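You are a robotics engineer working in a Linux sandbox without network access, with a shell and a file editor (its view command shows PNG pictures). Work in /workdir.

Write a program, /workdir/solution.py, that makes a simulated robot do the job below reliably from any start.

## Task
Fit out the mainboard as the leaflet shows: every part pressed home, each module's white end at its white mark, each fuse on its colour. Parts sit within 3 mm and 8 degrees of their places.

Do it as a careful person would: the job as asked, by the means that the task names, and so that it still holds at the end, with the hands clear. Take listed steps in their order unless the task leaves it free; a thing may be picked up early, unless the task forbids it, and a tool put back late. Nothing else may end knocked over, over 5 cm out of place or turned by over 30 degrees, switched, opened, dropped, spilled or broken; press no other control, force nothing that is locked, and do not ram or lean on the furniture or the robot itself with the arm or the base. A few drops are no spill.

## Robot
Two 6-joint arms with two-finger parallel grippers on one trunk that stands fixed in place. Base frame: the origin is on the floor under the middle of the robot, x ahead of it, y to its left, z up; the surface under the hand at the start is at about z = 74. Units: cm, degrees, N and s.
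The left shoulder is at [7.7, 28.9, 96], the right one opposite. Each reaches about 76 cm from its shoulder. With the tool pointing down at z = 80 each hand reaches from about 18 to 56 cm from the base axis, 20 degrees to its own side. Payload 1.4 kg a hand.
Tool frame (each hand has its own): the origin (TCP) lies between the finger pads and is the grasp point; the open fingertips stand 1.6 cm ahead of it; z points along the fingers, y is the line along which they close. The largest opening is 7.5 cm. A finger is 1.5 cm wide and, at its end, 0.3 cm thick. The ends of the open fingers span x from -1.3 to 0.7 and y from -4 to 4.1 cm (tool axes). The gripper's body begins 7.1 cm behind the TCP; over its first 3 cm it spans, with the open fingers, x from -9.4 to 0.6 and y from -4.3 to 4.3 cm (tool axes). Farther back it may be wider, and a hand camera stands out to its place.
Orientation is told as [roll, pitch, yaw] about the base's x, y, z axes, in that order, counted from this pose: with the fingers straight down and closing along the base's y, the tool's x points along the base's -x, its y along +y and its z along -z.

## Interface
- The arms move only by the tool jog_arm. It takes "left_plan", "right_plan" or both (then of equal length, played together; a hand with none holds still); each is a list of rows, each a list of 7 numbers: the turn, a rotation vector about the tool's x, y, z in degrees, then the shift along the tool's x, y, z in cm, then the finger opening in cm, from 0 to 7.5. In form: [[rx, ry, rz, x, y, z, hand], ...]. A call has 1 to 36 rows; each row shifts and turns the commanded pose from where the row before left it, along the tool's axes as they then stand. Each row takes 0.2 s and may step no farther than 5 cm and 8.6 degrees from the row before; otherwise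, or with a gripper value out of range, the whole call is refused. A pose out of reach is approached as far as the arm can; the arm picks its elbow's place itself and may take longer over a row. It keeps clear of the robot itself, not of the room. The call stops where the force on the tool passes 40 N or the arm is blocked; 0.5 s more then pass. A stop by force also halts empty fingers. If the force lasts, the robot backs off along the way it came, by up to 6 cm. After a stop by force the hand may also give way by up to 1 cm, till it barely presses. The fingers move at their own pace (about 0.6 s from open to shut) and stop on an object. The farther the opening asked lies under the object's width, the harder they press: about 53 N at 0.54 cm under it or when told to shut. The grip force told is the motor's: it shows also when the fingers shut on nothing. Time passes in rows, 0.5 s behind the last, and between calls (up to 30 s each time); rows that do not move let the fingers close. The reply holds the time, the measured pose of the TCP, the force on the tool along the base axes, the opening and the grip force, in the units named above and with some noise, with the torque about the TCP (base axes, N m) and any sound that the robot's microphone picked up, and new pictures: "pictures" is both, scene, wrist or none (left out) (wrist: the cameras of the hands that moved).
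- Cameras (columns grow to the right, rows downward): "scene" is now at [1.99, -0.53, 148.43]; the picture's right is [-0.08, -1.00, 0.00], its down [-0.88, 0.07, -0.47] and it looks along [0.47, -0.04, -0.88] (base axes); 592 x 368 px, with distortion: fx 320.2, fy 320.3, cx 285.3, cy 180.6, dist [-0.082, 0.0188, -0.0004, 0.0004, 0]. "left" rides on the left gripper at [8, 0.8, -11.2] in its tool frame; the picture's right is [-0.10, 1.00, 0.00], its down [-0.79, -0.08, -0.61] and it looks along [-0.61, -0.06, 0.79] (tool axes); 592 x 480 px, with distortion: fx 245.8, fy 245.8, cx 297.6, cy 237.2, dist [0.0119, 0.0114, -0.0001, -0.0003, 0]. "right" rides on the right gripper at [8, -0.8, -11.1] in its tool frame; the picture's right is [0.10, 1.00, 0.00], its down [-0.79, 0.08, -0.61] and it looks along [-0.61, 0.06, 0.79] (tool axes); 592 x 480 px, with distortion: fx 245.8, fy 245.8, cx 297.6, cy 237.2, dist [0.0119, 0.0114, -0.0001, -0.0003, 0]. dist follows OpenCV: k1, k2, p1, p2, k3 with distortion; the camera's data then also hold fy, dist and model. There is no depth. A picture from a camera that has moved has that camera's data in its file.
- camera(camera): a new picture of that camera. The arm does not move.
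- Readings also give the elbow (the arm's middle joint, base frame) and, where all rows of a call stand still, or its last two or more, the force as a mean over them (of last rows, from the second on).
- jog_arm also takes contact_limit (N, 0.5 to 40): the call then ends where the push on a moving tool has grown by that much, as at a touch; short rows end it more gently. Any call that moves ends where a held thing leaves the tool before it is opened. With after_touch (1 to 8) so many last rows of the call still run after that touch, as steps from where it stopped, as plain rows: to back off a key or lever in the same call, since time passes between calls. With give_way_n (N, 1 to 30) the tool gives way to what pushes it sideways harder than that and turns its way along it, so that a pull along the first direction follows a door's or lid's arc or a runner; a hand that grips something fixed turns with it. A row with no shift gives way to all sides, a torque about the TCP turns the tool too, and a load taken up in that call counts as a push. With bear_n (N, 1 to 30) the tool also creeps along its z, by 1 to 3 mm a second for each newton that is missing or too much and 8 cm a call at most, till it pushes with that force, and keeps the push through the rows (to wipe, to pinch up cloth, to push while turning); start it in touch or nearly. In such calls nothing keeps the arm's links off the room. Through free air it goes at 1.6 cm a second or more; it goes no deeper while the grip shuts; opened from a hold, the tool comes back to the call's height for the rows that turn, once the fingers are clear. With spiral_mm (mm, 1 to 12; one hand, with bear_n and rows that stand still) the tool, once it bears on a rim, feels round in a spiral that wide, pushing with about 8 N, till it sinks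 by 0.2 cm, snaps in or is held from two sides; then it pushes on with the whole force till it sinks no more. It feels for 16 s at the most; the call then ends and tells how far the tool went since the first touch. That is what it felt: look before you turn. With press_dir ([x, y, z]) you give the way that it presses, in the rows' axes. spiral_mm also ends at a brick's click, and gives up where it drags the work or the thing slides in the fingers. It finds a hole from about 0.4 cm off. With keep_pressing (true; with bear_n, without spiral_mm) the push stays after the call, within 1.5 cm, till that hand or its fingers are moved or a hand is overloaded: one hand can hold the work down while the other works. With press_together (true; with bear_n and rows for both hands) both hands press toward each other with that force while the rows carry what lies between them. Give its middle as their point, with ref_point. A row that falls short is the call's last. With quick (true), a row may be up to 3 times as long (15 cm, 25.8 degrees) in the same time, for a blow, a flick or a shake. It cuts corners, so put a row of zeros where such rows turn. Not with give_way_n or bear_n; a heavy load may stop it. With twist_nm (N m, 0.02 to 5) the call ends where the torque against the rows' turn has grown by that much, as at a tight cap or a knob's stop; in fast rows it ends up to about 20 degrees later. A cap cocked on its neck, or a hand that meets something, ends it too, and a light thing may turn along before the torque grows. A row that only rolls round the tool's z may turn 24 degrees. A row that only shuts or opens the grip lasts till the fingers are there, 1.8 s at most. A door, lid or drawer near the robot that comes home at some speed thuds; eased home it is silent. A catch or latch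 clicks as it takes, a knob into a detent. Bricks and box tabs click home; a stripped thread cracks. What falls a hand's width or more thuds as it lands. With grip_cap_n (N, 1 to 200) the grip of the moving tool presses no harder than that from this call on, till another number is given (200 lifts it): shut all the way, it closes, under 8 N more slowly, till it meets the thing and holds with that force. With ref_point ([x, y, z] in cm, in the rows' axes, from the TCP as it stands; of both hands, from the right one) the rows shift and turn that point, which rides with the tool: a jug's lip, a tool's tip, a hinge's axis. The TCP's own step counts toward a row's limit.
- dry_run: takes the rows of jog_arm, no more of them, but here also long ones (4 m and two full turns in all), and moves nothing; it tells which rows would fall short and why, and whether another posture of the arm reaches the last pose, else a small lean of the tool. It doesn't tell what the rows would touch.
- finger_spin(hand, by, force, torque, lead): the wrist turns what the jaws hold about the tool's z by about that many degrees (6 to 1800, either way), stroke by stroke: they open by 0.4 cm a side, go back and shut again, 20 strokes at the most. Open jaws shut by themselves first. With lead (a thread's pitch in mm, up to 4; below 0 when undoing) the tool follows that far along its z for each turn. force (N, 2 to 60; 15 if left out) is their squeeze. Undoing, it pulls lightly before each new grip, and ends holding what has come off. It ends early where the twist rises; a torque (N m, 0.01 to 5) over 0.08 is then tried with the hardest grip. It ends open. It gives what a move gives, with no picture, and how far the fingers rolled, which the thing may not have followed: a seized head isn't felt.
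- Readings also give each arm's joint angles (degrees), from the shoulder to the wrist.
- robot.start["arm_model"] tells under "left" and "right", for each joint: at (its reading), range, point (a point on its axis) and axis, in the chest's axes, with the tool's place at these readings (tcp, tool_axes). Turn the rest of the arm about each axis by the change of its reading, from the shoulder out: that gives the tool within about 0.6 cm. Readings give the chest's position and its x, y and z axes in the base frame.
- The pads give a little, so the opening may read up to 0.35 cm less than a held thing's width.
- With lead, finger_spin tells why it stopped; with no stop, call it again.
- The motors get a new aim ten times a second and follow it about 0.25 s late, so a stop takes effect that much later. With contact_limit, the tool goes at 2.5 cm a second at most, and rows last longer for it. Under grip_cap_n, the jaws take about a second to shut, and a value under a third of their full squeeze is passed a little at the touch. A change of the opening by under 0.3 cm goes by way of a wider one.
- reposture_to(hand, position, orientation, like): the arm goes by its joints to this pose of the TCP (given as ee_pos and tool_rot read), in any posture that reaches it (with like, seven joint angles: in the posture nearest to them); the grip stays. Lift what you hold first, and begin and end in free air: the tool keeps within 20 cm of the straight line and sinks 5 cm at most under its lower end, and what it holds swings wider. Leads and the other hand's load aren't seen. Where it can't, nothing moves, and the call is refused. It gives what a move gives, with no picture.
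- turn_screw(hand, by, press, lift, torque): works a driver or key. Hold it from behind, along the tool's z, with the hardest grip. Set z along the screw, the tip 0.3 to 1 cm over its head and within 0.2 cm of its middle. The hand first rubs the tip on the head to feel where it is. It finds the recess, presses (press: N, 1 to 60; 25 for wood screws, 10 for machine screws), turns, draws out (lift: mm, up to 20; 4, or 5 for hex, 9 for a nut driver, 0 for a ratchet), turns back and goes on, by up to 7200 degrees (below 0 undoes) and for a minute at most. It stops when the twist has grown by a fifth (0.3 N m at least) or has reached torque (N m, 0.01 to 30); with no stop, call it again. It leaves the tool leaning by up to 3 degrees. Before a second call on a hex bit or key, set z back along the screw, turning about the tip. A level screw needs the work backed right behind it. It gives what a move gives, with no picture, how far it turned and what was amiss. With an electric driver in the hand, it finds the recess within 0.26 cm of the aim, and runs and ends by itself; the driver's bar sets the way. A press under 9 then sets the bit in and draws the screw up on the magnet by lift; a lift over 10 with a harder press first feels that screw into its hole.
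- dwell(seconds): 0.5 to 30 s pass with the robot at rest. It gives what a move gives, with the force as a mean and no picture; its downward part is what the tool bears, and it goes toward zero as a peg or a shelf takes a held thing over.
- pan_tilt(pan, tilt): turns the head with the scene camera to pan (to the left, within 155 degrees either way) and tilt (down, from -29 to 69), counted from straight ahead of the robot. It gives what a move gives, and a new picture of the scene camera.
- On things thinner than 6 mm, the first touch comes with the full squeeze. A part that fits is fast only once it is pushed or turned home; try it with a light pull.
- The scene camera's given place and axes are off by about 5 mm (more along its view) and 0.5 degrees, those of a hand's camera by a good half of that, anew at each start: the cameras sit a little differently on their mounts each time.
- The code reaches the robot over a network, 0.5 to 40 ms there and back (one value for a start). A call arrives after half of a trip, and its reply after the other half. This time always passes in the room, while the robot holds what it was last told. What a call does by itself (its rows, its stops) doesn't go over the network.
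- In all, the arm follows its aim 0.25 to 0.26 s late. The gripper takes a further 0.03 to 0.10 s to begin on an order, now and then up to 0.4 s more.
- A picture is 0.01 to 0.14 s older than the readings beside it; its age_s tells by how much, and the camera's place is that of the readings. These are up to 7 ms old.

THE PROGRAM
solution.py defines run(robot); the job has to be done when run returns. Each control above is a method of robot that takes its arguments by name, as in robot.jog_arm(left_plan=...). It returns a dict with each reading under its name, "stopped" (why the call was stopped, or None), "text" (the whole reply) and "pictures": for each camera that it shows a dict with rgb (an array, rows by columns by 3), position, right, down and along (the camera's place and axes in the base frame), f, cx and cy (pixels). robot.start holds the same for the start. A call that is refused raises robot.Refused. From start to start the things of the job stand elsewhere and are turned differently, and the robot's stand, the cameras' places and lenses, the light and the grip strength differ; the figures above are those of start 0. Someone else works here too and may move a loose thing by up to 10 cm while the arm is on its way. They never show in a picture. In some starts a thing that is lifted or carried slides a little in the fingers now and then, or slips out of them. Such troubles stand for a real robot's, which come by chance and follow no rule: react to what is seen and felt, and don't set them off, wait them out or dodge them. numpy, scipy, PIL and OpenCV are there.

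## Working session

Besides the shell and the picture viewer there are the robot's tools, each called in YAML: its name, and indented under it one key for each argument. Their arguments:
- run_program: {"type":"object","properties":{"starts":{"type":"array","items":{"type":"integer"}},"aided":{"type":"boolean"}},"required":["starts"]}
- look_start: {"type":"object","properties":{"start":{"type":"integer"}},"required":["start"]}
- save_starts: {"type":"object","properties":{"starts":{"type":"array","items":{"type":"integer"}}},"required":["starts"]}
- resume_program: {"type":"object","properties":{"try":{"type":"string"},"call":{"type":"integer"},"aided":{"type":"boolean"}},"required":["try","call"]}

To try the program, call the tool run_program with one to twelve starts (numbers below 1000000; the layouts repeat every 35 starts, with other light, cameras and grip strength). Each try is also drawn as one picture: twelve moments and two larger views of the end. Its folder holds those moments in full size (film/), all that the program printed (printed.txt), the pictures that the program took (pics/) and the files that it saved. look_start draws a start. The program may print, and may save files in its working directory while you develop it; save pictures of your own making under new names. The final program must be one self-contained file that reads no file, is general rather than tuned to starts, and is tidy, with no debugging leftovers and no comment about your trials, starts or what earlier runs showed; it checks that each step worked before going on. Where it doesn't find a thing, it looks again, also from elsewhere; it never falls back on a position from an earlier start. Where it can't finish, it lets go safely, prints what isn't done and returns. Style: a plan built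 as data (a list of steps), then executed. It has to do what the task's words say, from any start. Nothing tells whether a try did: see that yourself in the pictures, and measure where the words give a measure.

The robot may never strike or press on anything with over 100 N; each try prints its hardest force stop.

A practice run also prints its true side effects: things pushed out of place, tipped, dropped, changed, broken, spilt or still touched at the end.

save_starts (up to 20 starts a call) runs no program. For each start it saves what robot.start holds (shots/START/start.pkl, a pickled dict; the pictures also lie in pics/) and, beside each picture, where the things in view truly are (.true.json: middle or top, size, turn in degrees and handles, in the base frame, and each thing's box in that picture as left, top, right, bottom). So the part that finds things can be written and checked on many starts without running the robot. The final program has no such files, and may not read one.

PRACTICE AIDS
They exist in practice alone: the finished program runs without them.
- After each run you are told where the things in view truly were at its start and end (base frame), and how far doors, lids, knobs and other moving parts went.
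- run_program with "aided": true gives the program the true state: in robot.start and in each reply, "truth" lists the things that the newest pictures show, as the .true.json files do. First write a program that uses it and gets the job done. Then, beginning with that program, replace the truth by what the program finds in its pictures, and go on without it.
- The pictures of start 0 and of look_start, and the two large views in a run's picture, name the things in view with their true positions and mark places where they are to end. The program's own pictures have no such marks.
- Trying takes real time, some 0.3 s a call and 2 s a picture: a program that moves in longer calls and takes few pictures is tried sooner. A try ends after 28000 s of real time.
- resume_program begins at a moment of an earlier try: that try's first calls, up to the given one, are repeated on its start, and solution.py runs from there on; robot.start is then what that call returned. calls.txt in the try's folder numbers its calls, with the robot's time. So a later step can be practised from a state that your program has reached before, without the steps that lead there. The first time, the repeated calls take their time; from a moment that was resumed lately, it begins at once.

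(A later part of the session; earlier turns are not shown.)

```bash
cd /workdir && cat src/s3_vision.py
```

```text
# --------------------------------------------------------------------------------------- vision

def tint(rgb):
    """Colours as two log ratios and a log brightness, scaled by how much each varies on one surface."""
    red, green, blue = np.moveaxis(np.log(np.asarray(rgb, float) + 10), -1, 0)
    return np.stack([(red - green) / 0.085, (blue - green) / 0.11, (red + green + blue) / 3 / 0.22], -1)


def likeness_table():
    """For every colour of a 64-step cube, how well each paint explains it: in shade, in glare or in warm light."""
    cube = tint(np.stack(np.meshgrid(*[np.arange(2, 256, 4)] * 3, indexing="ij"), -1)).astype("f4")
    dull = {"table": (0, 25), "white": (0, 25), "black": (0, 10, 22), "finger": (0, 10, 22), "pcb": (0, 12, 28, 50, 80)}
    table = np.zeros((*cube.shape[:3], len(COLOURS)), "f4")
    for name, paint in PAINT.items():
        shades = (0.6, 0.8, 1.0, 1.3) if name == "white" else (0.3, 0.42, 0.56, 0.75, 1.0, 1.3)
        looks = [COLOURS[paint] * shade + glare * shade ** 0.5
                 for shade in shades for glare in dull.get(name, (-17, -9, 0, 12, 28, 50, 80))]
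        looks += [COLOURS[paint] * shade * [1.3, 1, 0.85] for shade in shades[:3] if name in ("green", "blue")]
        distance = np.full(cube.shape[:3], np.inf, "f4")
        for look in tint(np.clip(looks, 0, 255)).astype("f4"):
            distance = np.minimum(distance, ((cube - look) ** 2).sum(-1))
        table[..., paint] = 1 / (1 + (distance / 4) ** 2)
    return table


LIKENESS = likeness_table()


def plainness(rays):
    return (-unit(rays)[..., 2] / 0.25 - 2).clip(0, 1) * (22 / norm(rays)).clip(0, 1.2) ** 2


class View:
    """A picture without its lens distortion and colour cast, and where it was taken from."""

    def __init__(self, picture, pose, hand=()):
        self.pose, self.own_hand = pose, [(shape, inverse(pose) @ its_pose) for shape, its_pose in hand]
        self.f, self.centre = picture["f"], np.array([picture["cx"], picture["cy"]])
        self.size = np.array(picture["rgb"].shape[1::-1])
        lens = np.array([[self.f, 0, picture["cx"]], [0, picture.get("fy", self.f), picture["cy"]], [0, 0, 1]])
        ideal = np.array([[self.f, 0, picture["cx"]], [0, self.f, picture["cy"]], [0, 0, 1]])
        maps = cv2.initUndistortRectifyMap(lens, np.array(picture.get("dist", [0] * 5), float), None, ideal,
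                                           tuple(self.size), cv2.CV_32FC1)
        self.rgb = cv2.remap(picture["rgb"].astype("f4"), *maps, cv2.INTER_CUBIC, None, cv2.BORDER_REPLICATE)
        self.covered = self.mask([corners for shape, its_pose in hand for corners in carry(its_pose, shape.corners)], 3)
        self.covered |= ~self.holds(np.dstack(maps), 0)
        self.balance()

    def hide_shelf(self):
        pixels = np.moveaxis(np.indices(self.size), 0, -1)
        for height in SHELF_Z:
            self.covered |= self.on_level(pixels, min(height, self.eye[2] - 0.1))[..., 0].T < SHELF_EDGE + 0.3

    def balance(self):
        """Scale the colours so that the bare table, the warmest of the wide pale surfaces, has its usual one."""
        pixels = np.moveaxis(np.indices(self.size)[:, ::4, ::4], 0, -1)
        below = (norm(self.on_level(pixels, TABLE)[..., :2] - [45, 0]) < 45).T
        colours = self.rgb[::4, ::4][below & ~self.covered[::4, ::4]]
        red, green, blue = colours.T
        woody = colours[(red > 0.98 * green) & (red < 1.4 * green) & (blue < 0.87 * red) & (blue > 0.48 * green) & (green > 55)]
        if len(woody) > 200:
            warmth = np.log(woody[:, 0] / woody[:, 2])
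            wood = np.median(woody[abs(warmth - np.percentile(warmth, 75)) < 0.08], 0)
            self.rgb *= (COLOURS[PAINT["table"]] / wood).astype("f4")

    @property
    def hand(self):
        return [(shape, self.pose @ pose) for shape, pose in self.own_hand]

    @property
    def eye(self):
        return self.pose[:3, 3]

    def project(self, points):
        local = (np.asarray(points, float) - self.eye) @ self.pose[:3, :3]
        return self.centre + self.f * local[..., :2] / np.maximum(local[..., 2:], 0.2), local[..., 2]

    def outline(self, points):
        return cv2.convexHull(self.project(points)[0].round().astype("i4"))

    def rays(self, pixels):
        flat = (np.asarray(pixels, float) - self.centre) / self.f
        return np.concatenate([flat, np.ones_like(flat[..., :1])], -1) @ self.pose[:3, :3].T

    def on_level(self, pixels, height):
        """Where the rays of some pixels come down to a height."""
        rays = self.rays(pixels)
        return self.eye + rays * (height - self.eye[2]) / np.minimum(rays[..., 2:], -1e-3)

    def merit(self, points):
        """How well points show: 1 from 22 cm and steeply above, less from farther and flatter."""
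        return plainness(points - self.eye) * self.sees(points, 12)

    def holds(self, pixels, margin=4):
        return ((pixels > margin) & (pixels < self.size - 1 - margin)).all(-1)

    def sees(self, points, margin=4):
        """Whether points are in the picture and not behind the hand."""
        pixels, depth = self.project(points)
        return self.holds(pixels, margin) & (depth > 2) & ~self.read_off(self.covered, pixels)

    def read_off(self, image, pixels):
        return image[tuple(np.moveaxis(np.clip(pixels, 0, self.size - 1).astype(int), -1, 0)[::-1])]

    def mask(self, solids, margin):
        """Where some convex solids appear, widened by so many pixels."""
        mask = np.zeros(self.rgb.shape[:2], "u1")
        for corners in solids:
            if self.project(corners)[1].max() > 1:
                cv2.fillConvexPoly(mask, self.outline(corners), 1)
        return cv2.dilate(mask, cv2.getStructuringElement(cv2.MORPH_ELLIPSE, (2 * margin + 1,) * 2)) > 0

    @cached_property
    def bare(self):
        """Where the picture shows the table's wood."""
        red, green, blue = np.log(cv2.GaussianBlur(self.rgb, (0, 0), 1).clip(0) + 10).transpose(2, 0, 1)
        woody = (abs(red - blue - 0.43) < 0.2) & (abs(red - green - 0.34 * (red - blue)) < 0.06) & (green > np.log(80))
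        _, labels, stats, _ = cv2.connectedComponentsWithStats(cv2.morphologyEx(woody.astype("u1"), cv2.MORPH_OPEN, np.ones((3, 3))))
        return (labels > 0) & (stats[labels, cv2.CC_STAT_AREA] > 300)

    def shows_table(self, points, things):
        """Whether the rays through points end on the bare table or on one of some known things."""
        known = self.bare | self.mask([corners for shape, pose in things for corners in carry(pose, shape.corners)], 5)
        return self.sees(points) & self.read_off(known, self.project(points)[0])

    def blobs(self, hues, things, height):
        """The hue, the middle at a height, and the area of each coloured patch that no known thing accounts for."""
        likeness = LIKENESS[tuple(np.moveaxis(np.clip(self.rgb // 4, 0, 63).astype(int), -1, 0))]
        plain, known = np.maximum(likeness[..., PAINT["table"]], 0.4), np.zeros(likeness.shape, bool)
        for paint in {paint for shape, _ in things for paint in shape.paints}:
            solids = [corners for shape, pose in things for corners in carry(pose, shape.corners[shape.paints == paint])]
            known[..., paint] = self.mask(solids, 3)
        plain = np.maximum(plain, 1.3 * (known * likeness).max(-1))
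        for hue in hues:
            paints = [PAINT[paint] for paint in hue]
            odd = (likeness[..., paints].max(-1) > plain) & ~known[..., paints].any(-1)
            odd = cv2.morphologyEx((odd & ~self.covered).astype("u1"), cv2.MORPH_OPEN, np.ones((2, 2)))
            _, _, stats, middles = cv2.connectedComponentsWithStats(cv2.morphologyEx(odd, cv2.MORPH_CLOSE, np.ones((7, 7))))
            spots = self.on_level(middles[1:], height)
            areas = stats[1:, cv2.CC_STAT_AREA] * (self.project(spots)[1] / self.f) ** 2 / norm(self.rays(middles[1:]))
            yield from ((hue, spot, area) for spot, area in zip(spots, areas))

    def likeness(self, pixels):
        """How well each paint explains the colours at a grid of pixels; nothing where they are hidden."""
        grid = np.asarray(pixels, "f4")
        rgb = cv2.remap(self.rgb, grid, None, cv2.INTER_LINEAR)
        shown = cv2.remap((~self.covered).astype("u1"), grid, None, cv2.INTER_NEAREST)
        return LIKENESS[tuple(np.moveaxis(np.clip(rgb // 4, 0, 63).astype(int), -1, 0))] * shown[..., None]


def cast(things, eye, rays):
    """Like Shape.cast for a list of (shape, pose); what hits none of them sees the table."""
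    reach, paint = np.full(len(rays), np.inf), np.full(len(rays), PAINT["table"])
    for shape, pose in things:
        its_reach, its_paint = shape.cast(carry(inverse(pose), eye), rays @ pose[:3, :3])
        paint = np.where(its_reach < reach, its_paint, paint)
        reach = np.minimum(reach, its_reach)
    return reach, paint


@dataclass
class Edges:
    """Where a picture shows the edges of a model, measured across each edge in pixels."""
    index: np.ndarray
    offset: np.ndarray
    weight: np.ndarray
    slopes: np.ndarray  # the offset that each part of a twist of the model, and a blur bias, explains


def find_edges(view, shape, pose, others, search):
    """Look up to `search` pixels to either side of each visible edge for its change of colour."""
    things, eye = [(shape, pose), *others, *view.hand], view.eye
    points = carry(pose, shape.edge_points)
    pixels, depth = view.project(points)
    index = np.flatnonzero(view.holds(pixels) & (depth > 2))
    index = index[cast(things, eye, points[index] - eye)[0] > 1 - 0.01 / depth[index]]
    rays = points[index] - eye
    across = np.cross(unit(rays), shape.edge_ways[index] @ pose[:3, :3].T)
    aside = unit(across) * depth[index, None] / view.f
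    sides = cast(things, eye, np.vstack([rays + k * aside for k in (-1.2, -0.5, -0.03, 0.03, 0.5, 1.2)]))[1].reshape(6, -1)
    keep = (sides[0] == sides[1]) & (sides[2] != sides[3]) & (sides[4] == sides[5]) & (sides[0] != sides[5])
    keep &= (sides != PAINT["pin"]).all(0) & (norm(across) > 0.3)
    index, across, sides = index[keep], unit(across[keep]), sides[:, keep]
    if not len(index):
        return Edges(index, np.zeros(0), np.zeros(0), np.zeros((0, 7)))
    gradient = (across @ view.pose[:3, :3])[:, :2]
    normal = unit(gradient)
    steps = np.arange(-search - 1.5, search + 1.51, 0.5)
    profile = 0
    for along in (-0.8, 0, 0.8):
        grid = (pixels[index] + along * normal[:, ::-1] * [1, -1])[:, None] + steps[:, None] * normal[:, None]
        profile = profile + cv2.remap(view.rgb, grid.astype("f4"), None, cv2.INTER_CUBIC, None, cv2.BORDER_REPLICATE) / 3
    expected = unit(COLOURS[sides[5]] - COLOURS[sides[0]])
    change = profile[:, 4:] - profile[:, :-4]
    response = (change * expected[:, None]).sum(2)
    inner, steps = response[:, 1:-1], steps[3:-3]
    peaks = (inner >= response[:, :-2]) & (inner > response[:, 2:]) & (inner > 6)
    merit = peaks * np.abs(inner) ** 1.5 / (norm(change)[:, 1:-1] + 1e-6) * np.exp(-0.5 * (steps / search) ** 2)
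    best, rows = merit.argmax(1), np.arange(len(index))
    before, peak, after = (response[rows, best + k] for k in range(3))
    found = merit.max(1) > 0
    offset = found * (steps[best] + 0.25 * (before - after) / np.minimum(before - 2 * peak + after, -1e-6))
    push = across @ pose[:3, :3] * (view.f / depth[index] / norm(gradient))[:, None]
    lever = np.radians(np.cross(shape.edge_points[index] - shape.middle, push))
    return Edges(index, offset, found * np.clip(peak / 30, 0, 1), np.c_[push, lever, expected.sum(1) / 3 ** 0.5])


@dataclass
class Fit:
    pose: np.ndarray
    share: float  # of the edge points in sight, the share that lies on an edge of the picture
    count: int
    shifts: np.ndarray  # how far from the pose each view has the shape


def fit(shape, pose, views, others=(), slack=None, searches=(4, 3, 2, 2), shifts=None):
    """Move a shape until its edges lie on those in the views.

    `slack` is the covariance (or the six deviations) of a twist about the shape's middle, along
    the base's axes, by which it may plausibly move.  Views that disagree a little on where things
    are each get a shift of their own, starting from the given `shifts`.
    """
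    slack = np.array([2, 2, 2, 10, 10, 10.0]) if slack is None else np.asarray(slack, float)
    slack = np.diag(slack ** 2) if slack.ndim == 1 else slack
    centre, drift = frame(shape.middle), 1e-4 if shifts is None else 0.25
    expected, shifts = pose @ centre, np.zeros((len(views), 3)) if shifts is None else shifts
    for search in searches:
        found = [find_edges(view, shape, shifted(pose, shift), others, search) for view, shift in zip(views, shifts)]
        offset, weight, slopes = (np.concatenate([getattr(e, k) for e in found]) for k in ("offset", "weight", "slopes"))
        slopes = np.c_[slopes, block_diag(*[e.slopes[:, :3] @ pose[:3, :3].T for e in found])]
        axes = np.kron(np.eye(2), pose[:3, :3])
        prior = block_diag(axes.T @ np.linalg.inv(slack) @ axes, 1 / 0.2 ** 2, np.eye(shifts.size) / drift ** 2)
        pull = prior @ np.r_[twist_between(pose @ centre, expected) @ axes, 0, -shifts.ravel()]
        step = np.zeros(len(prior))
        for scale in np.maximum(search / np.array([1.5, 2, 3, 4, 5, 6, 6]), 0.4):
            trust = weight / (1 + ((offset - slopes @ step) / scale) ** 2) / (1.5 * scale) ** 2
            step = np.linalg.solve(slopes.T @ (slopes * trust[:, None]) + prior, slopes.T @ (trust * offset) + pull)
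        pose, shifts = pose @ centre @ nudge(step) @ inverse(centre), shifts + step[7:].reshape(-1, 3)
    good = (weight > 0) & (np.abs(offset - slopes @ step) < 0.7)
    return Fit(pose, good.sum() / max(len(good), 1), good.sum(), shifts)


class Patch:
    """A piece of a view, on a coarse grid, in which poses of shapes are tried out by their colours."""

    def __init__(self, view, points, reach, others=(), cells=34):
        self.view = view
        pixels, depth = view.project(points)
        low, high = np.maximum(pixels.min(0), -40), np.minimum(pixels.max(0), view.size + 40)
        self.stride = max(0.8, np.sqrt(np.prod(np.maximum(high - low, 8))) / cells)
        self.margin = int(np.ceil(reach * view.f / max(depth.mean(), 5) / self.stride))
        counts = np.maximum((high - low) // self.stride, 2) + 2 * self.margin + 1
        grid = low + self.stride * (np.stack(np.meshgrid(*map(np.arange, counts)), -1) - self.margin)
        self.inner = (slice(self.margin, -self.margin),) * 2
        self.rays = view.rays(grid[self.inner])
        self.likeness = view.likeness(grid)
        self.shown = (self.likeness.sum(2) > 0).astype("f4")
        reach, behind = cast(others, view.eye, view.rays(grid).reshape(-1, 3))
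        plain = np.take_along_axis(self.likeness, behind.reshape(*grid.shape[:2], 1), 2)[..., 0]
        self.plain = np.maximum(plain, self.likeness[..., PAINT["table"]])

    def paints(self, shape, pose):
        return cast([(shape, pose)], self.view.eye, self.rays.reshape(-1, 3))[1].reshape(self.rays.shape[:2])

    def slide(self, shape, pose, weights=None):
        """Slide a pose sideways to where it best explains the patch; give its merit and the new pose."""
        paints = self.paints(shape, pose)
        merit = np.zeros((2 * self.margin + 1,) * 2, "f4")
        for paint in set(np.unique(paints)) - {PAINT["table"], PAINT["pin"]}:
            gain = (self.likeness[..., paint] - self.plain) * (weights or {}).get(paint, 1)
            merit += cv2.matchTemplate(gain, (paints == paint).astype("f4"), cv2.TM_CCORR)
        _, best, _, where = cv2.minMaxLoc(merit)
        middle = carry(pose, shape.middle)
        pixel = self.view.project(middle)[0] + (np.array(where) - self.margin) * self.stride
        return best * self.stride ** 2, shifted(pose, self.view.on_level(pixel, middle[2]) - middle)

    def agreement(self, shape, pose, hue):
        """From 0 to 1: how well each of a pose's paints matches the patch, with none of its hue left over around it."""
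        paints = self.paints(shape, pose)
        likeness, plain, shown = self.likeness[self.inner], self.plain[self.inner], self.shown[self.inner]
        body = (paints != PAINT["table"]) & (paints != PAINT["pin"])
        matched = np.take_along_axis(likeness, paints[..., None], 2)[..., 0]
        areas, sums = (np.bincount(paints[body], values[body], len(PAINT)) for values in (shown, matched))
        weights = np.sqrt(areas) * np.where(np.arange(len(PAINT)) == PAINT["white"], 1.5, 1)
        match = np.exp(weights @ np.log(0.05 + sums / (areas + 1e-6)) / (weights.sum() + 1e-6))
        width = max(2, round(0.22 * np.sqrt(body.sum())))
        ring = cv2.dilate(body.astype("u1"), np.ones((2 * width + 1,) * 2)) > cv2.dilate(body.astype("u1"), np.ones((3, 3)))
        spill = (ring * np.clip(likeness[..., PAINT[hue]] - plain, 0, 1)).sum()
        return match * areas.sum() / (areas.sum() + 2.5 * spill + 0.5 * (body * (1 - shown)).sum() + 1)


def foot(shape, pose):
    return carry(pose, shape.points)[:, 2].min()


def upright(pose):
    return pose[2, 2] > 0.97


def spun(pose, shape, angle):
    """A pose turned about the vertical through the shape's middle."""
    middle = carry(pose, shape.middle)
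    return frame(middle, turn(Z * angle)) @ frame(-middle) @ pose


def at_rest(kind, pose):
    """The pose in which a part comes to lie if it is let go just over the table."""
    up = max((rest[2, :3] for rest in RESTS[kind]), key=lambda up: up @ pose[2, :3])
    middle, levelling = carry(pose, kind.shape.middle), Rotation.align_vectors([Z], [pose[:3, :3] @ up])[0].as_matrix()
    pose = frame(middle, levelling) @ frame(-middle) @ pose
    return shifted(pose, Z * (TABLE - foot(kind.shape, pose)))


def in_sight(view, shape, pose, others):
    """The share of a shape that is in a view and not behind something else."""
    points = carry(pose, shape.edge_points)
    return np.mean(view.sees(points) & (cast(others, view.eye, points - view.eye)[0] > 1))


def locate_board(view, pose, reach, angles=(0,), others=()):
    """Fit the board in a view from a guess that may be `reach` cm off."""
    accents = {PAINT[name]: 4 for name in ("green", "blue", "yellow", "red", "white")}
    patch = Patch(view, carry(pose, BOARD.points), reach, cells=110)
    _, pose = max((patch.slide(BOARD, spun(pose, BOARD, angle), accents) for angle in angles), key=lambda m: m[0])
    slack = [2, 2, 1, 4, 4, 5] if view.own_hand else [2, 2, 0.3, 0.3, 0.3, 6]
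    return fit(BOARD, pose, [view], others, slack, (10, 8, 6, 4, 3, 2, 2) if view.own_hand else (4, 3, 2, 2))


@dataclass(eq=False)
class Part:
    kind: Kind
    pose: np.ndarray
    quality: float = 1.0
    awry: bool = False  # whether it may lie otherwise than upright on the table
    sightings: int = 0

    @property
    def middle(self):
        return carry(self.pose, self.kind.shape.middle)

    @property
    def thing(self):
        return self.kind.shape, self.pose


def lookalikes(kind, pose):
    """The poses in which a part is as good as in a given one."""
    return [pose] if kind.keyed else [pose, pose @ kind.reversal]


def around(shape, pose, margin):
    """The corners of a box that holds a shape with some margin."""
    return carry(pose, shape.middle + (shape.high - shape.low + 2 * margin) * (CUBE - 0.5))


def judge(view, kind, pose, others=()):
    """From 0 to 1: how well a part at a pose agrees with a view in its edges and in its colours."""
    edges = find_edges(view, kind.shape, pose, others, 2)
    good = ((edges.weight > 0) & (abs(edges.offset) < 0.8)).sum()
    colours = Patch(view, around(kind.shape, pose, 0.5), 0.01, others, 44).agreement(kind.shape, pose, kind.hue)
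    return float(np.sqrt(colours * good / max(len(edges.index), 18)))


def attitudes(kind, toppled, leaning):
    """Poses over the origin in which a part may be found, on the bare table or leaning on something."""
    if kind in FUSES.values():
        toppled = True
    elif not toppled:
        leaning = False
    rests = RESTS[kind] if toppled else RESTS[kind][:1]
    rests = [rest for rest in rests if kind.keyed or rest[2, 0] + rest[2, 1] > -1e-3]
    if leaning:
        rests += [frame(rotation=turn(24 * turn(Z * angle)[0])) @ rest for angle in range(0, 360, 60) for rest in rests]
        rests += [np.eye(4)] if kind in FUSES.values() else []
    return [frame(-Z * foot(kind.shape, rest), turn(Z * angle)) @ rest for rest in rests
            for angle in range(0, 180 if not kind.keyed and abs(rest[2, 2]) > 0.99 else 360, 15)]


def identify(views, spot, guesses, others, leaning, reach=1.3):
    """The part that best explains what some views, the best one first, show within reach of a spot; or None.

    The guesses are pairs of a kind and a pose over the origin, which stands for the spot.
    """
    def tried_out(kind, pose):
        pose = fit(kind.shape, pose, views[:1], others, slack, (4, 3, 2)).pose
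        return Part(kind, pose, judge(views[0], kind, pose, others))

    half = max(kind.shape.radius for kind, _ in guesses) + 0.2
    patch = Patch(views[0], spot + (CUBE - [0.5, 0.5, 0]) * [1.7 * half, 1.7 * half, 2.2], reach, others)
    ranked = sorted(((*patch.slide(kind.shape, shifted(pose, spot), {PAINT["white"]: 2}), kind) for kind, pose in guesses),
                    key=lambda guess: -guess[0])
    slack, tried, parts = [0.6, 0.6, 0.6, 12, 12, 12] if leaning else [0.6, 0.6, 0.15, 1, 1, 10], [], []
    for merit, pose, kind in ranked:
        if merit <= 0.65 * max(ranked[0][0], 0) or len(tried) == (14 if leaning else 7):
            break
        if not any(kind is other and norm(turn_of(inverse(pose) @ its_pose)) < 20 for other, its_pose in tried):
            tried.append((kind, pose))
            parts.append(tried_out(kind, pose))
    parts.sort(key=lambda part: -part.quality)
    parts = [part for part in parts[:4] if part.quality > 0.8 * parts[0].quality]
    parts += [tried_out(part.kind, part.pose @ part.kind.reversal) for part in parts[:1] if part.kind.keyed]
    if len(views) > 1:
        parts = [triangulate(views, part, others, slack) for part in parts]
    LAST['options'] = [(round(p.quality, 2), np.round(turn_of(p.pose)).tolist()) for p in parts]  #D
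    return max(parts, key=lambda part: part.quality + 0.04 * upright(part.pose), default=None)


def triangulate(views, part, others, slack):
    """Fit a part that was found in one view to several."""
    shape = part.kind.shape
    places = np.array([carry(Patch(view, around(shape, part.pose, 0.2), 1.2, others).slide(shape, part.pose)[1], shape.middle)
                       for view in views])
    rays = unit(places - [view.eye for view in views])
    across = np.eye(3) - rays[:, :, None] * rays[:, None]
    misses = across @ (places - part.middle)[..., None]
    move = np.linalg.solve(across.sum(0) + np.diag(0.25 / np.array(slack[:3])) ** 2, misses.sum(0))[:, 0]
    found = fit(shape, shifted(part.pose, move), views, others, slack, (3, 3, 2, 2), misses[..., 0] - across @ move)
    qualities = [judge(view, part.kind, shifted(found.pose, shift), others) for view, shift in zip(views, found.shifts)]
    return Part(part.kind, found.pose, np.mean(sorted(qualities)[-max(2, len(views) - 1):]))
```

```bash
cd /workdir && cat src/s4_arm.py
```

```text
# ----------------------------------------------------------------------------------------- arms

JOINTS = [0, 1, 3, 4, 5, 6]
SQUARE = np.array([0, 0, 90, 90, 90, 0.0])  # the posture in which every joint lies along a base axis
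WIDEST = 7.5


class Trouble(Exception):
    """Something did not go as planned."""


class Stopped(Trouble):
    """A move ended early."""


class Linkage:
    """An arm's geometry: a turret, three joints in one upright plane, and two more at the wrist."""

    def __init__(self, model, chest):
        self.at, self.limits = np.array(model["at"])[JOINTS], np.array(model["range"])[JOINTS]
        self.points = carry(chest, np.array(model["point"])[JOINTS])
        self.axes = unit(np.array(model["axis"])[JOINTS]) @ chest[:3, :3].T
        self.end = chest @ frame(model["tcp"], squared_up(np.array(model["tool_axes"]).T))
        (self.points, self.axes, self.end), self.at = self.chain(SQUARE), SQUARE
        self.wrist = np.r_[self.points[5, :2], self.points[4, 2]]

    def chain(self, angles):
        """Each joint's point and axis, and the tool's pose."""
        pose, points, axes = np.eye(4), [], []
        for point, axis, change in zip(self.points, self.axes, angles - self.at):
            points.append(carry(pose, point))
            axes.append(pose[:3, :3] @ axis)
            pose = pose @ frame(point, turn(axis * change)) @ frame(-point)
        return np.array(points), np.array(axes), pose @ self.end

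    def inside(self, angles, margin):
        return angles.clip(self.limits[:, 0] + margin, self.limits[:, 1] - margin)

    def solve(self, poses):
        """The joint angles for one tool pose or a stack of them; the arm is stretched for one too far."""
        def flat(vector):
            return vector[0] + 1j * vector[2]

        rotation = poses[..., :3, :3] @ self.end[:3, :3].T
        out = poses[..., :3, 3] + rotation @ (self.wrist - self.end[:3, 3]) - self.points[0]
        heading = np.arctan2(out[..., 1], out[..., 0])
        cos, sin = np.cos(heading), np.sin(heading)
        pitch = np.arctan2(cos * rotation[..., 0, 2] + sin * rotation[..., 1, 2], rotation[..., 2, 2])
        side = cos[..., None] * rotation[..., 1, :] - sin[..., None] * rotation[..., 0, :]
        roll, spin = -np.arcsin(np.clip(side[..., 2], -1, 1)), np.arctan2(side[..., 0], side[..., 1])
        upper, fore = flat(self.points[2] - self.points[1]), flat(self.points[3] - self.points[2])
        span = (norm(out[..., :2]) + 1j * out[..., 2] + flat(self.points[0] - self.points[1])
                + flat(self.points[3] - self.wrist) * np.exp(-1j * pitch))
        fold = (abs(span) ** 2 - abs(upper) ** 2 - abs(fore) ** 2) / (2 * abs(upper * fore))
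        elbow = np.angle(fore / upper) + np.arccos(np.clip(fold, -1, 1))
        shoulder = np.angle((upper + fore * np.exp(-1j * elbow)) / span)
        signs = np.sign((self.axes * [Z, Y, Y, Y, X, Z]).sum(1))
        return SQUARE + signs * np.degrees(np.stack([heading, shoulder, elbow, pitch - shoulder - elbow, roll, spin], -1))


def camera_pose(picture):
    return frame(picture["position"], squared_up(np.array([picture["right"], picture["down"], picture["along"]]).T))


def between(a, b, shift, angle):
    """Evenly spaced poses from just after a up to b, at most `shift` cm and `angle` degrees apart."""
    twist = twist_between(a, b)
    count = int(max(norm(twist[:3]) / shift, norm(twist[3:]) / angle)) + 1
    return [displaced(a, twist * k / count) for k in range(1, count + 1)]


class Arm:
    """One arm.  Poses given to it and told by it are true ones: its readings are corrected by `errors`.

    `aim` is the pose that the robot was last told to hold, `slack_aim` the same without any push,
    and `lag` how far the tool trails its aim in free air.
    """

    # Six joint offsets, the wrist's sag per 10 cm of overhang, and a twist between flange and fingers.
    USUAL_ERRORS = np.array([0, 0, 0, 0, 0, 0, 0.7, 0, 0, 0, 0, 0, 0])
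    ERROR_SPREAD = np.array([3, 3, 3, 3, 3, 3, 0.3, 0.1, 0.1, 0.1, 0.3, 0.3, 0.3])
    STIFFNESS = np.array([80, 80, 80, 12, 12, 12.0])  # of the joints, in N m a radian
    MOST_WOUND = 13.5  # how far the aim may lie from the tool before the robot takes the arm for blocked
    STRAIGHTEST = 27   # the least elbow angle; nearer to full stretch the hand strays from its readings

    def __init__(self, robot, side):
        self.robot, self.side, start = robot, side, robot.start
        self.linkage = Linkage(start["arm_model"][side], frame(start["chest position"], np.array(start["chest axes"]).T))
        self.errors, self.opening, self.outward = self.USUAL_ERRORS, WIDEST, Y * (1 if side == "left" else -1)
        self.note(start, halted=True)
        self.mount = self.given_mount = inverse(self.read) @ camera_pose(start["pictures"][side])

    def note(self, reply, halted=False):
        """Take in the readings; a robot that has `halted` aims at where the tool is."""
        self.reply = reply
        rotation = Rotation.from_euler("xyz", reply[f"{self.side}_tool_rot"], degrees=True).as_matrix()
        self.read, self.gap = frame(reply[f"{self.side}_ee_pos"], rotation @ TOOL_DOWN), reply[f"{self.side}_finger_gap"]
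        self.lift = reply[f"{self.side}_ft_force"][2]  #D
        if halted:
            self.aim, self.slack_aim, self.lag = self.read, self.read, np.zeros(6)

    @property
    def tool(self):
        return self.corrected(self.read, self.errors)

    def corrected(self, read, errors):
        """The true pose of the tool for a pose as it is read."""
        angles = self.linkage.solve(read)
        points, axes, ideal = self.linkage.chain(angles)
        overhang = np.cross(carry(ideal, (-3, 0, -9)) - points[3], -Z) @ axes[3] / 10
        true = self.linkage.chain(angles + errors[:6] + np.eye(6)[3] * errors[6] * overhang)[2]
        return true @ inverse(ideal) @ read @ nudge(errors[7:])

    def angles(self, poses):
        """The joint readings, near enough, at true poses."""
        return self.linkage.solve(poses) - self.errors[:6]

    def aim_for(self, pose):
        """The aim that brings the tool to a true pose."""
        read = self.linkage.chain(self.angles(pose))[2]
        for _ in range(2):
            read = pose @ inverse(self.corrected(read, self.errors)) @ read
        return displaced(read, self.lag)

    def within_reach(self, aim):
        """An aim drawn in from full stretch and, about the TCP, turned back from the joints' limits."""
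        wrist = carry(aim @ inverse(self.linkage.end), self.linkage.wrist)
        while self.linkage.solve(aim)[2] < self.STRAIGHTEST:
            aim = shifted(aim, 0.1 * unit(self.linkage.points[1] - wrist))
        for _ in range(6):
            angles = self.linkage.solve(aim)
            if (angles != self.linkage.inside(angles, 2)).any():
                aim = frame(aim[:3, 3], self.linkage.chain(self.linkage.inside(angles, 3))[2][:3, :3])
        return aim

    def ease(self, poses):
        """About how many degrees the arm keeps from its joints' limits, full stretch and the trunk."""
        angles, limits = self.angles(poses), self.linkage.limits
        room = np.minimum(angles - limits[:, 0], limits[:, 1] - angles).min(-1)
        rear = (poses @ np.array([[9, -4.4, -4.4], [0, 0, 0], [-12, -17, -24], [1, 1, 1]]))[..., :2, :]
        trunk = np.hypot(rear[..., 0, :], np.maximum(abs(rear[..., 1, :]) - 30, 0)).min(-1)
        return np.minimum.reduce([room - 6, (angles[..., 2] - self.STRAIGHTEST - 7) / 3, (trunk - 10) * 3])

    def follow(self, path, rest=0):
        """Lead the aim through some poses, then hold it for `rest` rows."""
        aims = [self.aim]
        for pose in path:
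            aims += between(aims[-1], self.within_reach(pose), 4.9, 8.4)
        steps = [inverse(a) @ b for a, b in zip(aims, aims[1:])] + [np.eye(4)] * rest
        rows = [[*map(float, turn_of(step)), *map(float, step[:3, 3]), float(self.opening)] for step in steps]
        for first in range(0, len(rows), 36):
            reply = self.robot.jog_arm(**{f"{self.side}_plan": rows[first:first + 36]}, pictures="none")
            self.note(reply, halted=bool(reply["stopped"]))
            if reply["stopped"]:
                raise Stopped(reply["stopped"])
            if "out of reach" in reply["text"]:
                self.halt()
                raise Stopped(f"the {self.side} hand cannot reach that far")
        self.aim = aims[-1]

    def halt(self):
        """Make the robot drop its aim and hold the tool where it is."""
        reply, side = self.reply, self.side
        with suppress(self.robot.Refused):
            reply = self.robot.reposture_to(hand=side, position=reply[f"{side}_ee_pos"], orientation=reply[f"{side}_tool_rot"],
                                            like=reply[f"{side}_joint angles"])
        P('  halt', twist_between(self.read, self.aim))  #D
        self.note(reply, halted=True)

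    def rebase(self):
        """In free air: count further moves from where the tool has got to, which makes up for its lag."""
        self.lag = twist_between(self.read, self.slack_aim)
        if not within(self.lag, 3.5, 9):
            self.halt()

    def lead(self, poses, pace):
        """The path that takes off any push and then joins true poses by straight lines, `pace` cm a row."""
        path = [] if within(twist_between(self.aim, self.slack_aim), 0.01, 0.05) else between(self.aim, self.slack_aim, 3, 7)
        for pose in poses:
            path += between(self.slack_aim, aim := self.within_reach(self.aim_for(pose)), pace, 8)
            self.slack_aim = aim
        return path

    def move(self, *poses, pace=1.5):
        self.follow(self.lead(poses, pace), rest=1)
        if poses and not within(twist_between(poses[-1], self.tool), 2.2, 7):
            self.halt()
            raise Stopped(f"the {self.side} hand fell short")

    def wound(self, point, force, most):
        """The aim, `most` cm off at the most, that winds the soft joints up so that a point of the blocked tool pushes with a force."""
        angles = self.linkage.solve(self.slack_aim)
        points, axes, tool = self.linkage.chain(angles)
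        levers = np.cross(axes, carry(tool, point) - points)
        bends = levers @ force / 100 / self.STIFFNESS
        bends /= max(1, norm(bends @ levers) / most)
        return self.linkage.chain(self.linkage.inside(angles + np.degrees(bends), 2.5))[2] @ inverse(tool) @ self.slack_aim

    def press(self, pose, point, forces, rise=0.0, stir=(0, 0, 0), most=MOST_WOUND):
        """Come down on a pose from `rise` cm above and push a point of the tool down with each force in turn.

        Meanwhile the aim is stirred: by so many cm along x and y, and degrees about z.
        """
        path = []
        if rise:
            path = self.lead([shifted(pose, Z * rise)], 2)
            path += between(self.slack_aim, self.aim_for(pose), 0.4, 8)
        self.slack_aim = self.within_reach(self.aim_for(pose))
        for k, force in enumerate(forces):
            phase, fade = k * np.pi / 3, min(1, (len(forces) - 1 - k) / 3)
            x, y, angle = fade * np.array(stir) * [np.cos(phase), np.sin(phase), np.sin(1.5 * phase)]
            aim = self.wound(point, -Z * force, most)
            centre = frame(carry(aim, point))
            path.append(centre @ frame((x, y, 0), turn(Z * angle)) @ inverse(centre) @ aim)
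        self.follow(path, rest=1)

    def push(self, pose, point):
        """Bear down hard with a tool that is in touch; the robot may end that early, having pushed all it will."""
        with suppress(Stopped):
            self.press(pose, point, [10, 15, 20, 24])

    def set_opening(self, opening):
        self.opening = float(np.clip(opening, 0, WIDEST))
        self.follow([], rest=1)

    def route(self, pose):
        """The true poses by which evenly turning joints would take the tool to a pose."""
        first, last = self.angles(self.tool), self.angles(pose)
        shares = np.linspace(0, 1, int(abs(last - first).max() / 3) + 2)
        return [self.linkage.chain(first + share * (last - first) + self.errors[:6])[2] for share in shares]

    def picture(self):
        """A picture taken with the hand at rest."""
        if self.linkage.solve(self.read)[2] < self.STRAIGHTEST + 15:
            self.note(self.robot.dwell(seconds=1.5))
        for _ in range(4):
            picture, before = self.robot.camera(camera=self.side)["pictures"][self.side], self.read
            self.read = camera_pose(picture) @ inverse(self.given_mount)
            if within(twist_between(before, self.read), 0.15, 0.6):
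                break
            P('  still moving', twist_between(before, self.read))  #D
        return picture

    def look(self):
        return self.view(self.picture(), self.read)

    def view(self, picture, read):
        tool = self.corrected(read, self.errors)
        view = View(picture, tool @ self.mount, [(fingers(self.gap), tool), (PALM, tool)])
        view.hide_shelf()
        return view

    def find_fingers(self, pictures):
        """Correct the camera's place on the hand by where it sees the wide open fingers."""
        shape = fingers(WIDEST)
        near_tips = shape.edge_points[:, 2] > -4
        shape.edge_points, shape.edge_ways = shape.edge_points[near_tips], shape.edge_ways[near_tips]
        views = [View(picture, self.mount) for picture in pictures]
        starts = [frame(depth * unit(self.mount[:3, 3]) + side * Y) for depth in (-0.7, 0, 0.7) for side in (-0.25, 0, 0.25)]
        fits = [fit(shape, start, views, slack=[0.4, 0.4, 0.4, 0.15, 0.15, 0.15], searches=(7, 5, 3, 2, 2)) for start in starts]
        found = max(fits, key=lambda option: option.share)
        P('fingers', self.side, found.share, found.pose[:3, 3]); LAST['fingers'] = found.share  #D
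        self.mount = inverse(found.pose) @ self.mount
        self.field = View(pictures[0], self.mount, [(fingers(WIDEST), np.eye(4)), (PALM, np.eye(4))])


def calibrate(arms, rough, sightings):
    """Fit the arms' errors, and the board's pose from a rough one, to a list of sightings of the board.

    A sighting holds the arm, its reading and the board's pose in its camera's frame.
    """
    count = len(Arm.USUAL_ERRORS)

    def board_pose(values):
        return frame(values[:3], turn(Z * values[3]))

    def misfit(values):
        errors = dict(zip(arms, values[4:].reshape(-1, count)))
        terms = [(values[:4] - guess[:4]) / [1, 1, 0.2, 0.6]]
        terms += [(errors[arm] - Arm.USUAL_ERRORS) / Arm.ERROR_SPREAD for arm in arms]
        for arm, read, seen in sightings:
            board = arm.corrected(read, errors[arm]) @ arm.mount @ seen
            terms.append(twist_between(board, board_pose(values)) / ([0.12] * 3 + [0.25] * 3))
        return np.concatenate(terms)

    guess = np.r_[rough[:3, 3], turn_of(rough)[2], np.concatenate([arm.errors for arm in arms])]
    values = least_squares(misfit, guess, loss="soft_l1", ftol=1e-5).x
    for arm, errors in zip(arms, values[4:].reshape(-1, count)):
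        arm.errors = errors
    return board_pose(values)
```

```bash
cd /workdir && cat src/s5_plan.py
```

```text
# ------------------------------------------------------------------------------------- planning

class Ground:
    """How high things stand over the table, on a grid, for checking where the hand has room."""

    CORNER, CELL, CELLS = np.array([0.0, -62.0]), 0.1, (900, 1240)
    MARGINS = (0.1, 0.3, 0.6, 1.0, 1.6)

    def __init__(self, things, clutter=None):
        heights = np.full(self.CELLS, -1000, "f4")
        for corners in sorted((c for shape, pose in things for c in carry(pose, shape.corners)), key=lambda c: c[:, 2].max()):
            cv2.fillConvexPoly(heights, cv2.convexHull(self.cells(corners)[:, ::-1].copy()), float(corners[:, 2].max()))
        if clutter is not None:
            heights = np.maximum(heights, cv2.resize(clutter, self.CELLS[::-1], interpolation=cv2.INTER_NEAREST))
        self.tops, layers = heights, []
        for step in range(1, round(self.MARGINS[-1] / self.CELL) + 1):
            heights = cv2.dilate(heights, cv2.getStructuringElement((cv2.MORPH_RECT, cv2.MORPH_CROSS)[step % 2], (3, 3)))
            layers += [heights + margin for margin in self.MARGINS if round(margin / self.CELL) == step]
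        self.layers = np.array(layers)

    def cells(self, points):
        return np.clip((points[..., :2] - self.CORNER) / self.CELL + 0.5, 0, np.array(self.CELLS) - 1).astype("i4")

    def close_to(self, spot):
        """Whether anything stands within the widest margin of a spot."""
        return self.layers[-1][tuple(self.cells(spot))] > TABLE

    def floor(self, points):
        """The height over each point at which the hand can pass freely."""
        least = np.where(points[..., 0] < SHELF_EDGE + 2.8, SHELF_Z[1] + 2.2, TABLE + 3.5)
        return np.maximum(self.layers[-1][tuple(np.moveaxis(self.cells(points), -1, 0))], least)

    def level(self, spot):
        """The middling height of the surface around a spot."""
        row, column = self.cells(spot)
        return max(TABLE, float(np.median(self.tops[max(row - 8, 0):row + 9, max(column - 8, 0):column + 9])))

    def clearance(self, points):
        """For each set of points, how far it is from resting on the table or, well inside its edge, on a thing."""
        tops = cv2.erode(self.tops, np.ones((5, 5)))[tuple(np.moveaxis(self.cells(points), -1, 0))]
        return (points[..., 2] - np.maximum(tops, TABLE)).min(-1)

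    def room(self, points):
        """For each set of points, how many of the margins all of them keep."""
        rows, columns = np.moveaxis(self.cells(points), -1, 0)
        return sum((points[..., 2] > layer[rows, columns]).all(-1).astype(int) for layer in self.layers)


def pointing(yaw, tilt, roll=0):
    """The tool's orientation; a tilt below zero lowers the camera and sends the fingers away from it."""
    return turn(Z * yaw) @ turn(Y * tilt) @ turn(X * roll) @ TOOL_DOWN


@lru_cache(200)
def hand_points(*gaps):
    """Points on the hand, with the fingers at each of some openings."""
    shapes = [HAND, *[fingers(gap, pitch=0.45) for gap in gaps]]
    return np.vstack([points for shape in shapes for points in (shape.edge_points, shape.points)])


def above(tool, height):
    """A tool pose raised by some height and drawn out from under the shelf."""
    points = carry(shifted(tool, Z * height), hand_points(4))
    return shifted(tool, Z * height + X * max(0, SHELF_EDGE + 4 - points[points[:, 2] < SHELF_Z[1] + 3, 0].min(initial=99)))


def awkwardness(tools, gaps, arms, ground):
    """For each arm and each of a stack of tool poses: how awkward it is; infinite where it can't be."""
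    costs, ease = np.full((len(arms), len(tools)), np.inf), np.array([arm.ease(tools) for arm in arms])
    reached = ease.max(0) > 0
    tools, ease = tools[reached], ease[:, reached]
    points = carry_all(tools, hand_points(*gaps))
    shelf = np.hypot((points[..., 0] - SHELF_EDGE).clip(0), points[..., 2] - points[..., 2].clip(*SHELF_Z)).min(1)
    crowding = np.array([np.inf, 3, 1, 0.4, 0.1, 0])[ground.room(points)] + np.where(shelf > 1.3, 3 * (3.3 - shelf).clip(0), np.inf)
    crowding += 3 * (TABLE + 1 - carry_all(tools, HAND.points)[..., 2].min(1)).clip(0)
    lean = np.degrees(np.arccos(np.clip(-tools[:, 2, 2], -1, 1)))
    cost = crowding + (lean / 45) ** 2 + 6 * abs(tools[:, 2, 1]) + 1.5 * np.exp(-np.maximum(ease, 0) / 4)
    costs[:, reached] = np.where(ease > 0, cost, np.inf)
    return costs


def natural(tools):
    """Whether the fingers close about level and come from above."""
    tilt = np.degrees(np.arctan2(tools[..., 2, 0], -tools[..., 2, 2]))
    return (abs(tools[..., 2, 1]) < 0.42) & (tilt > -49.5) & (tilt < 43.5)


class Holds:
    """All the ways to take a kind of part: across its x or its y, from every side in steps of 6 degrees."""

    def __init__(self, kind):
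        self.kind, tools, self.axes = kind, [], []
        for yaw, tilt in itertools.product((0, 90, 180, 270), range(-180, 180, 6)):
            tool, axis = frame(kind.grip, pointing(yaw, tilt)) @ frame(-Z), 1 - yaw // 90 % 2
            for rest in RESTS[kind]:
                if natural(rest @ tool):
                    short = (kind.lowest[axis] if upright(rest) else 0.02) - carry(rest @ tool, FINGERTIPS)[:, 2].min()
                    tool = shifted(tool, rest[2, :3] * (short if upright(rest) else max(short, 0)))
            if kind in FUSES.values() and abs(tilt) < 50:
                tool = shifted(tool, Z * max(0, kind.lowest[axis] - carry(tool, FINGERTIPS)[:, 2].min()))
            tools.append(tool)
            self.axes.append(axis)
        self.tools, self.axes = np.array(tools), np.array(self.axes)
        self.risks = 2.0 * (self.axes == 0) * (kind is DRIVER)  # a driver's heat sink offers little to hold end on

    def costs(self, poses, arms, ground, *gaps):
        """How awkward each hold is for each arm at each pose of the part; each of `gaps` has an opening for x and one for y."""
        tools = np.asarray(poses)[:, None] @ self.tools
        costs = np.full((len(poses), len(arms), len(self.tools)), np.inf)
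        for axis, its_gaps in enumerate(zip(*gaps)):
            where = np.nonzero(natural(tools) & (self.axes == axis))
            costs[where[0], :, where[1]] = awkwardness(tools[where], np.round(its_gaps, 1), arms, ground).T
        return costs + self.risks

    def like(self, hold):
        """From 0 to 1: how nearly each hold comes from the same side as a given one."""
        return np.exp((self.tools[:, :3, :3] * self.tools[hold, :3, :3]).sum((1, 2)) * 8 - 24)


@dataclass(frozen=True)
class Style:
    """A way to come at a part.  Only a plain one gives a grip that is good for more than moving it elsewhere."""
    play: float   # how far each open finger stands off it
    skew: float   # how far the hand is turned about the vertical
    slide: float  # how much nearer to its pins it is taken
    lift: float   # how much higher

    @property
    def plain(self):
        return not (self.skew or self.slide or self.lift)

    @property
    def cost(self):
        return 10 * (0.8 - self.play) ** 1.8 + 2 * (not self.plain) + abs(self.skew) / 13 + 1.5 * self.slide + 7 * self.lift

    def aim(self, part):
        """The pose for which the hold is taken."""
        pose = part.pose @ frame(-Z * self.slide)
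        pivot = carry(pose, part.kind.grip)
        return frame(pivot + Z * self.lift, turn(Z * self.skew)) @ frame(-pivot) @ pose

    def openings(self, part):
        points = carry(inverse(self.aim(part)) @ part.pose, part.kind.shape.points) - part.kind.grip
        return 2 * self.play + (2 * abs(points[:, :2]).max(0) if self.skew else np.array(part.kind.widths))

    def costs(self, part, arms, ground):
        """How awkward each hold is for each arm, with the fingers open and shut."""
        return HOLDS[part.kind].costs([self.aim(part)], arms, ground, self.openings(part), part.kind.widths)[0] + self.cost


@dataclass
class Move:
    part: Part
    cost: float
    arm: Arm
    hold: int
    style: Style
    stop: np.ndarray  # where to set the part down for another grip; None if it goes straight in
    seat: np.ndarray

    @property
    def tool(self):
        return self.style.aim(self.part) @ HOLDS[self.part.kind].tools[self.hold]

    @property
    def axis(self):
        return HOLDS[self.part.kind].axes[self.hold]

    @property
    def opening(self):
        return self.style.openings(self.part)[self.axis]


HOLDS = {kind: Holds(kind) for kind in KINDS}
STYLES = sorted(itertools.starmap(Style, itertools.product((0.8, 0.5, 0.28), (0, *range(-75, -1, 15), *range(15, 91, 15)),
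                                                           (0, 0.5, 1), (0, 0.15, 0.3))), key=lambda style: style.cost)
RELEASE_PLAY, REGRIP_COST = 0.35, 2.5


def stopovers(rests, spots):
    return np.reshape([frame((*spot, TABLE), turn(Z * yaw)) @ rest for spot in spots for yaw in range(0, 360, 20) for rest in rests], (-1, 4, 4))


def plan_move(part, seat, arms, ground, spots, penalties):
    """The next move of a part toward its seat, or None; `penalties` adds to the cost of each arm and hold."""
    kind, holds, seats = part.kind, HOLDS[part.kind], lookalikes(part.kind, seat)
    widths, styles, takes = np.array(kind.widths), [], []
    for style in STYLES:
        if takes and style.cost > np.min(takes) + 2:
            break
        if not style.slide or kind in FUSES.values() and not upright(part.pose):
            styles.append(style)
            takes.append(style.costs(part, arms, ground) + penalties)
    takes = np.array(takes)
    plug_in = holds.costs([shifted(pose, Z * 0.3) for pose in seats], arms, ground, widths + 2 * RELEASE_PLAY)
    if kind in FUSES.values():
        plug_in += 6.0 * (holds.tools[:, 2, 0] < -0.5)
    elif kind not in (SCREEN, PROCESSOR):
        plug_in += 1.0 * (holds.axes == 0)
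    finish, doubt = plug_in.min(0), 5 * (not upright(part.pose) and ground.close_to(part.middle))
    direct = takes + finish + np.reshape([doubt if style.plain else np.inf for style in styles], (-1, 1, 1))
    by_stop = np.full_like(direct, np.inf)
    if spots and direct.min() > takes.min() + finish.min() + REGRIP_COST:
        alike = max(RESTS[kind], key=lambda rest: rest[2, :3] @ part.pose[2, :3])
        stops = stopovers([alike] if upright(alike) or kind in FUSES.values() and abs(alike[2, 1]) > 0.9 else RESTS[kind], spots)
        handle = holds.costs(stops, arms, ground, widths + 2 * STYLES[0].play, widths) + penalties
        for _ in range(4):
            onward = handle + (handle + finish).min((1, 2))[:, None, None] + REGRIP_COST
            finish = np.minimum(finish, onward.min(0))
        by_stop = takes + onward.min(0)
    costs = np.minimum(direct, by_stop)
    style, side, hold = best = np.unravel_index(costs.argmin(), costs.shape)
    if np.isinf(costs[best]):
        return None
    stop = stops[onward[:, side, hold].argmin()] if by_stop[best] < direct[best] else None
    return Move(part, costs[best], arms[side], hold, styles[style], stop, seats[plug_in[:, side, hold].argmin()])
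```

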